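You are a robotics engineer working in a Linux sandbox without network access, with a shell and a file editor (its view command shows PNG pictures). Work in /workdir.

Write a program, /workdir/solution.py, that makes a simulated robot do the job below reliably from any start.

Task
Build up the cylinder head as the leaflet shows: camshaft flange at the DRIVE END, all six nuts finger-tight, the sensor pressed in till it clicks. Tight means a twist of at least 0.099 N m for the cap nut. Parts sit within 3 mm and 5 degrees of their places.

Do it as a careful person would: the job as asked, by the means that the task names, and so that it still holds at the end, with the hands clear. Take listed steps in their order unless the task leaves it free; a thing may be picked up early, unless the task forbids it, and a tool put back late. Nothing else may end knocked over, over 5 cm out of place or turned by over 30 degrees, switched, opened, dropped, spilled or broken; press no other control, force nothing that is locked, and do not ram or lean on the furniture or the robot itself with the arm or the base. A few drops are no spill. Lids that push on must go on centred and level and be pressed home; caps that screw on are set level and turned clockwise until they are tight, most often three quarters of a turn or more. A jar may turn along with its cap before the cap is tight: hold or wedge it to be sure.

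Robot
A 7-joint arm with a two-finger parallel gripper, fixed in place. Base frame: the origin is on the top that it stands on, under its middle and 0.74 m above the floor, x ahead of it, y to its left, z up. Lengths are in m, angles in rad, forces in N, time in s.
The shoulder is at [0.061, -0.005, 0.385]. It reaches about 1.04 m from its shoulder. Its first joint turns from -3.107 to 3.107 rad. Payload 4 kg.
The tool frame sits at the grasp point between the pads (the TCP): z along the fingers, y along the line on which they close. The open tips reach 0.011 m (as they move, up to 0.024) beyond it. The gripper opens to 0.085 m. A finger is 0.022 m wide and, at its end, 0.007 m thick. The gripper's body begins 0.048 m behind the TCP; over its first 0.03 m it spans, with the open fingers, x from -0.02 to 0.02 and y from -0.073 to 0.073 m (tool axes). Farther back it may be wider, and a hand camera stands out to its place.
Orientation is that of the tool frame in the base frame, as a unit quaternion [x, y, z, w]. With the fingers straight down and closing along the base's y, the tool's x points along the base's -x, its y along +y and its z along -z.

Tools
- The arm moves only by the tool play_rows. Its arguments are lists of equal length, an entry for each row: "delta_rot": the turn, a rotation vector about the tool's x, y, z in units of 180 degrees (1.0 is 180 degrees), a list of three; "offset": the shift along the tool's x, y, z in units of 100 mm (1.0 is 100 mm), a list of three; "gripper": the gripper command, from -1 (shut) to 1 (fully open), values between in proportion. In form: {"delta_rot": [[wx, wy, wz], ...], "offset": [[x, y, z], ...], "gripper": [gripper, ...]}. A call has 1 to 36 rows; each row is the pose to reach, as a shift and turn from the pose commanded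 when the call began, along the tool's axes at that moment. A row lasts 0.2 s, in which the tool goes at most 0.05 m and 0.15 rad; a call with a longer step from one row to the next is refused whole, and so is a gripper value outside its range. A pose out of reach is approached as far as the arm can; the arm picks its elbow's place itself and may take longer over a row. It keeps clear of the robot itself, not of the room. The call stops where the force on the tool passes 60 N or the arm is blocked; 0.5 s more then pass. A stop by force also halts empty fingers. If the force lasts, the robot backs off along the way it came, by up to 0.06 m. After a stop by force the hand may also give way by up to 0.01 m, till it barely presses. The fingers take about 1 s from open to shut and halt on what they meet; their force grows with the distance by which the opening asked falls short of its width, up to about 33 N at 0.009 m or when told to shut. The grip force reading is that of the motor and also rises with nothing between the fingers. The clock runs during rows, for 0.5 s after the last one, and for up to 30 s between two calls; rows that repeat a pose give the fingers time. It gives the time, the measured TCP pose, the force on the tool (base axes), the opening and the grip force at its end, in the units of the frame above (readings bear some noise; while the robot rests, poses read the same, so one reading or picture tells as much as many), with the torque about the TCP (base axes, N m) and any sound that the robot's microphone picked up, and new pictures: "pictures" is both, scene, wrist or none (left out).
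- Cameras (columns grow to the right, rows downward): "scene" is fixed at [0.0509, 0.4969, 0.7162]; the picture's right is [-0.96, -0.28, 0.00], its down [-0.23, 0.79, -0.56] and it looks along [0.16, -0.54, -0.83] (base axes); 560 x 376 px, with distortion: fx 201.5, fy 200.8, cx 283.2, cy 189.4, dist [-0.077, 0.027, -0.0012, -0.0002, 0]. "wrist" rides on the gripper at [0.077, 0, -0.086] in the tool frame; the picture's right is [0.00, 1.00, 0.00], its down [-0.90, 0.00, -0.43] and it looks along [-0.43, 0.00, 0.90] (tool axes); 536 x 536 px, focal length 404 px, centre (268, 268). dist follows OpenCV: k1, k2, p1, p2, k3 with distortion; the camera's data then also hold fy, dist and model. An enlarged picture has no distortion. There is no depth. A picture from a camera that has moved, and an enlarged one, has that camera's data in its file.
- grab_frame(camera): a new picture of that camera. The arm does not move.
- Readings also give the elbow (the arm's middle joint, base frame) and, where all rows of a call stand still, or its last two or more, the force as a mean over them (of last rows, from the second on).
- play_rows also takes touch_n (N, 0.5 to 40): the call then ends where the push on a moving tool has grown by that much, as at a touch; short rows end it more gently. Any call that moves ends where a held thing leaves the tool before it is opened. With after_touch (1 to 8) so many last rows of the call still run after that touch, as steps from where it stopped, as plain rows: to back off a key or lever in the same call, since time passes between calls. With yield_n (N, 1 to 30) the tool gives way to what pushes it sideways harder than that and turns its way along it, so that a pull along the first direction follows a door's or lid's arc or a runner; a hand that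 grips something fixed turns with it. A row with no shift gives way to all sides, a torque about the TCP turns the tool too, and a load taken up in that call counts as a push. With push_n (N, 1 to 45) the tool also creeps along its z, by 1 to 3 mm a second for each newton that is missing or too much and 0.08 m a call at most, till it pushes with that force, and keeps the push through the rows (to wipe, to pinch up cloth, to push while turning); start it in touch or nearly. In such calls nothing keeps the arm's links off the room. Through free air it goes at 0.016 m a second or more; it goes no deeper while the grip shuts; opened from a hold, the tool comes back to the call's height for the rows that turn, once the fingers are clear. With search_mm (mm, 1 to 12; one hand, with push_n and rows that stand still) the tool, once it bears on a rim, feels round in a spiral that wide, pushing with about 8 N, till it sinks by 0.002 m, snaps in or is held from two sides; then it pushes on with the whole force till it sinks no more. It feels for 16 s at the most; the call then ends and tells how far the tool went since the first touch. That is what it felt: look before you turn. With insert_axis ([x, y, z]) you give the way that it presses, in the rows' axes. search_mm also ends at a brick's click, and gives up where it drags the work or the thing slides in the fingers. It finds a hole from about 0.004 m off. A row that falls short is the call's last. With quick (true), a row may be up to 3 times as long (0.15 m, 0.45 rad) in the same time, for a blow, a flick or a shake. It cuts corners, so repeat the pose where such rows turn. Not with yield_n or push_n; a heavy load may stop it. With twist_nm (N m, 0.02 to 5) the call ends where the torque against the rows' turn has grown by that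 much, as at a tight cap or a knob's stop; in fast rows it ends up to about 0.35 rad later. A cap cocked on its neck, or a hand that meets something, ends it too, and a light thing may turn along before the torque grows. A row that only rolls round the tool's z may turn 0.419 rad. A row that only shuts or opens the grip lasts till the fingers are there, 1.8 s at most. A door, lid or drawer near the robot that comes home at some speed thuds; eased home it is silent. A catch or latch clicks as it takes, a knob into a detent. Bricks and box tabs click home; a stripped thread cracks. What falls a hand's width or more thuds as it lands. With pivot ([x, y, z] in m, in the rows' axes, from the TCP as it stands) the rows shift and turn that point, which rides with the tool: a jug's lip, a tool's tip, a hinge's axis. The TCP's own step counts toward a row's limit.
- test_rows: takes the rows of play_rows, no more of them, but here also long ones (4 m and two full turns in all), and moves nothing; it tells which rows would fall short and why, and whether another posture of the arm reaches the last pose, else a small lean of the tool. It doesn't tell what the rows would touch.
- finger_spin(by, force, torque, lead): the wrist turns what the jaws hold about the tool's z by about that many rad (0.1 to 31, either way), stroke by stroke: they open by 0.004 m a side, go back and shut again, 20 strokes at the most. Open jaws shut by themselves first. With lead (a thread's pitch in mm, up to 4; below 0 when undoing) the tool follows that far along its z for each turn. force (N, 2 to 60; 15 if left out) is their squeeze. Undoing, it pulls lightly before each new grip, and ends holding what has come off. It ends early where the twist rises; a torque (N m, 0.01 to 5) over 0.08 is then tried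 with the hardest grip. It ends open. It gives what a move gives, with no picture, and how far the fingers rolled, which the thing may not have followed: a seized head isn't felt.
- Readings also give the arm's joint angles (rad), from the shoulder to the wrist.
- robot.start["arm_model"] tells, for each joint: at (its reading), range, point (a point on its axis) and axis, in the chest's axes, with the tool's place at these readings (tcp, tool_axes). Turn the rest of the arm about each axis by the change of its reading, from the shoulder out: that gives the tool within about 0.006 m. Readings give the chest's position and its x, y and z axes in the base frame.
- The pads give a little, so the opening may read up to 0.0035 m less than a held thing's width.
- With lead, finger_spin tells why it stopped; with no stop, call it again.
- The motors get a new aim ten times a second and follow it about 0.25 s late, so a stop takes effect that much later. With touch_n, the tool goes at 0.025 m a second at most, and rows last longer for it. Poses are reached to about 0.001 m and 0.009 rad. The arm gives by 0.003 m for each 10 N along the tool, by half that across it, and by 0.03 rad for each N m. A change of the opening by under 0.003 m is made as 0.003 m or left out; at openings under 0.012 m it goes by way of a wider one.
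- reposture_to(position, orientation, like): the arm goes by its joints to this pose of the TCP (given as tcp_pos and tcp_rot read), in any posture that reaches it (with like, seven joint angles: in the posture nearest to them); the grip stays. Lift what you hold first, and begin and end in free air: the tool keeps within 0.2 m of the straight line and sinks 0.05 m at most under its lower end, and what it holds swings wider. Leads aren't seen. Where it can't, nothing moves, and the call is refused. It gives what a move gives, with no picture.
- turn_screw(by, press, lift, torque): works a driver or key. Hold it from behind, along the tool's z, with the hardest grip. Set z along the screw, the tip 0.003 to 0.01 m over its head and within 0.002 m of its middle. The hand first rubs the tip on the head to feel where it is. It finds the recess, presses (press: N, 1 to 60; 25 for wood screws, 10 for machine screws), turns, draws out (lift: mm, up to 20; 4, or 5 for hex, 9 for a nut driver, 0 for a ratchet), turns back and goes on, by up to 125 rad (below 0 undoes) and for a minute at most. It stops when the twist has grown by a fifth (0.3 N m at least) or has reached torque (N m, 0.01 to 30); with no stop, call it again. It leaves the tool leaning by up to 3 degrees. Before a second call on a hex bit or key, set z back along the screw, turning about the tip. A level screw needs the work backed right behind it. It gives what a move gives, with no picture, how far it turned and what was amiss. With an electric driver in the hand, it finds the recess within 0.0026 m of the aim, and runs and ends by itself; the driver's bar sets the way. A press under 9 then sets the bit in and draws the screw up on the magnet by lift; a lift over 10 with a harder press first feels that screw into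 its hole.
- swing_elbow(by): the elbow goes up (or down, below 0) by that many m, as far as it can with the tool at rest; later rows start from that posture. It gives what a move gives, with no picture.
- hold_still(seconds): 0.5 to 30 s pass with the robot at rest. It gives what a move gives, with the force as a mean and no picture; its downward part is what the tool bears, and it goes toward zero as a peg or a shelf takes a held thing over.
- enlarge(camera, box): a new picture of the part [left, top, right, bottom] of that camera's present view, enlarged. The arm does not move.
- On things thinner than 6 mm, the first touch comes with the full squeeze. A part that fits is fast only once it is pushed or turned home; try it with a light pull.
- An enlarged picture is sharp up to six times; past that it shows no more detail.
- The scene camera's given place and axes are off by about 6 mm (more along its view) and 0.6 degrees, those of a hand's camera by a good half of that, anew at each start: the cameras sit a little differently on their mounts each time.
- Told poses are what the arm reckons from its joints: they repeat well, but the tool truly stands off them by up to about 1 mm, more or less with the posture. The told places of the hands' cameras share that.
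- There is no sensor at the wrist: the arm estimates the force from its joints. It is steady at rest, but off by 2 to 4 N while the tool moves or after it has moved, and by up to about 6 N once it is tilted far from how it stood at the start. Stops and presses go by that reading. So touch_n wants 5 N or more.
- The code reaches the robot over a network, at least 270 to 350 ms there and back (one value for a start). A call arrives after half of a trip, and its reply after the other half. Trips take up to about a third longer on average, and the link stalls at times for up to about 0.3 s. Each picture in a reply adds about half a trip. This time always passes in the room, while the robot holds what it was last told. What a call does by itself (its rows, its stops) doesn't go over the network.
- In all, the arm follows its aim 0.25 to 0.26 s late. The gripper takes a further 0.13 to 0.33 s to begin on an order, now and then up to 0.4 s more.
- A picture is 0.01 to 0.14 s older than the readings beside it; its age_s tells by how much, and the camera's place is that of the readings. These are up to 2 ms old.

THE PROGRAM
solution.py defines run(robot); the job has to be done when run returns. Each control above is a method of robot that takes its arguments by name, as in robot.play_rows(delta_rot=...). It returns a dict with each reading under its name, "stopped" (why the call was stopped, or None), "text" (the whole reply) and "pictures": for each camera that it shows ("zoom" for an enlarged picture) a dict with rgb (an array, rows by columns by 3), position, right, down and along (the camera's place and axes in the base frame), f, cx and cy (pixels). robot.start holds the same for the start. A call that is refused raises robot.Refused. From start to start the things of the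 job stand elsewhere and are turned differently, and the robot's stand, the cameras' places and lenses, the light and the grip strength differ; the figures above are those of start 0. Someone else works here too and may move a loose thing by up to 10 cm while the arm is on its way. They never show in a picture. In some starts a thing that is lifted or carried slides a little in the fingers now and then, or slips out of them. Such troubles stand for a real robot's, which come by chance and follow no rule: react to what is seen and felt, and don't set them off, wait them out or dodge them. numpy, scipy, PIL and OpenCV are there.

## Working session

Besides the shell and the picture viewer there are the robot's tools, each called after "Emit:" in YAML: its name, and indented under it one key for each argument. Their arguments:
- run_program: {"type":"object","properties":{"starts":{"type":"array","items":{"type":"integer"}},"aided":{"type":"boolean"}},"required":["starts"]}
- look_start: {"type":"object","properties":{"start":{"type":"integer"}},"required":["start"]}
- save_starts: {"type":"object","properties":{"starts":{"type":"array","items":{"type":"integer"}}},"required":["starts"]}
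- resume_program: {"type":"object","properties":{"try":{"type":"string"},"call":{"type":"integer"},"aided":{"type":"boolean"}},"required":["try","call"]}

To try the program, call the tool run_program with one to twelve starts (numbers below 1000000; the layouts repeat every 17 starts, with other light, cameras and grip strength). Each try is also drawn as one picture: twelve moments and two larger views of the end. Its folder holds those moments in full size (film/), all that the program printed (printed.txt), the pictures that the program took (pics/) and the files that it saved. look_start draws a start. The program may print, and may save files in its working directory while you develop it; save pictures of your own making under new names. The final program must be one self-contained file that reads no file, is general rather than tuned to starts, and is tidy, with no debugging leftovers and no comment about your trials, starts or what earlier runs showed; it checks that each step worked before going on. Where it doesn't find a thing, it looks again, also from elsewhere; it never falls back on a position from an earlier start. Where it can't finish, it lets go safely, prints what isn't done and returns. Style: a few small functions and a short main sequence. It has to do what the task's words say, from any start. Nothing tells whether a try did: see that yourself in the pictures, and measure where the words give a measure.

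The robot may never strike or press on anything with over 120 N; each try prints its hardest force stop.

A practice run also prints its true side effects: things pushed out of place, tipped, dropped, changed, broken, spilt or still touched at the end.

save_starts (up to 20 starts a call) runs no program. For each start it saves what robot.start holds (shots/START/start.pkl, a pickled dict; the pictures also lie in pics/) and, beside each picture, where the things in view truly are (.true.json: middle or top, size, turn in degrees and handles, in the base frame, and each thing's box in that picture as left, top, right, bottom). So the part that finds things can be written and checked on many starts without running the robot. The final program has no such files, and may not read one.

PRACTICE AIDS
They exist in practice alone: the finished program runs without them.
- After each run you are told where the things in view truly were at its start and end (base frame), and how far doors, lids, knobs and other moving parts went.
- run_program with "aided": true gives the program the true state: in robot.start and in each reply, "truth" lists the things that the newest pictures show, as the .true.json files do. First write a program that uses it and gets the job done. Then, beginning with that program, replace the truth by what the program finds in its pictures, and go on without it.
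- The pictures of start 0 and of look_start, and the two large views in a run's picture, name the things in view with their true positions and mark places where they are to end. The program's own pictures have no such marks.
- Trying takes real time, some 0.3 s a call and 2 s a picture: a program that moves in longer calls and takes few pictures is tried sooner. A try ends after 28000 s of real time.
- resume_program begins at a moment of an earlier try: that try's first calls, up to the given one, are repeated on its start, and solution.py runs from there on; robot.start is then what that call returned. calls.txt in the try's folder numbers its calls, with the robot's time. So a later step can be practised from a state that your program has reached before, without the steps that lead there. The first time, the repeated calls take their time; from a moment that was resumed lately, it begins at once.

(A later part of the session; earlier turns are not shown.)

View /tmp/sensor_end_044.png

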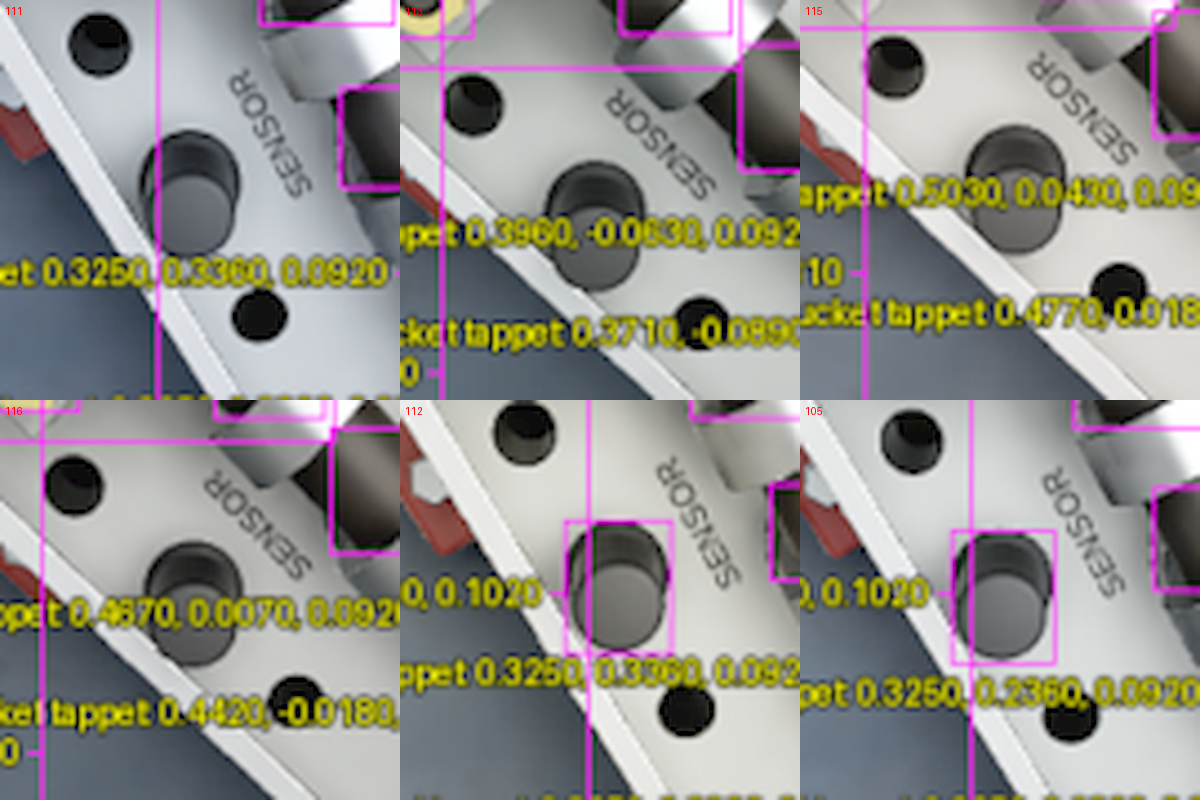

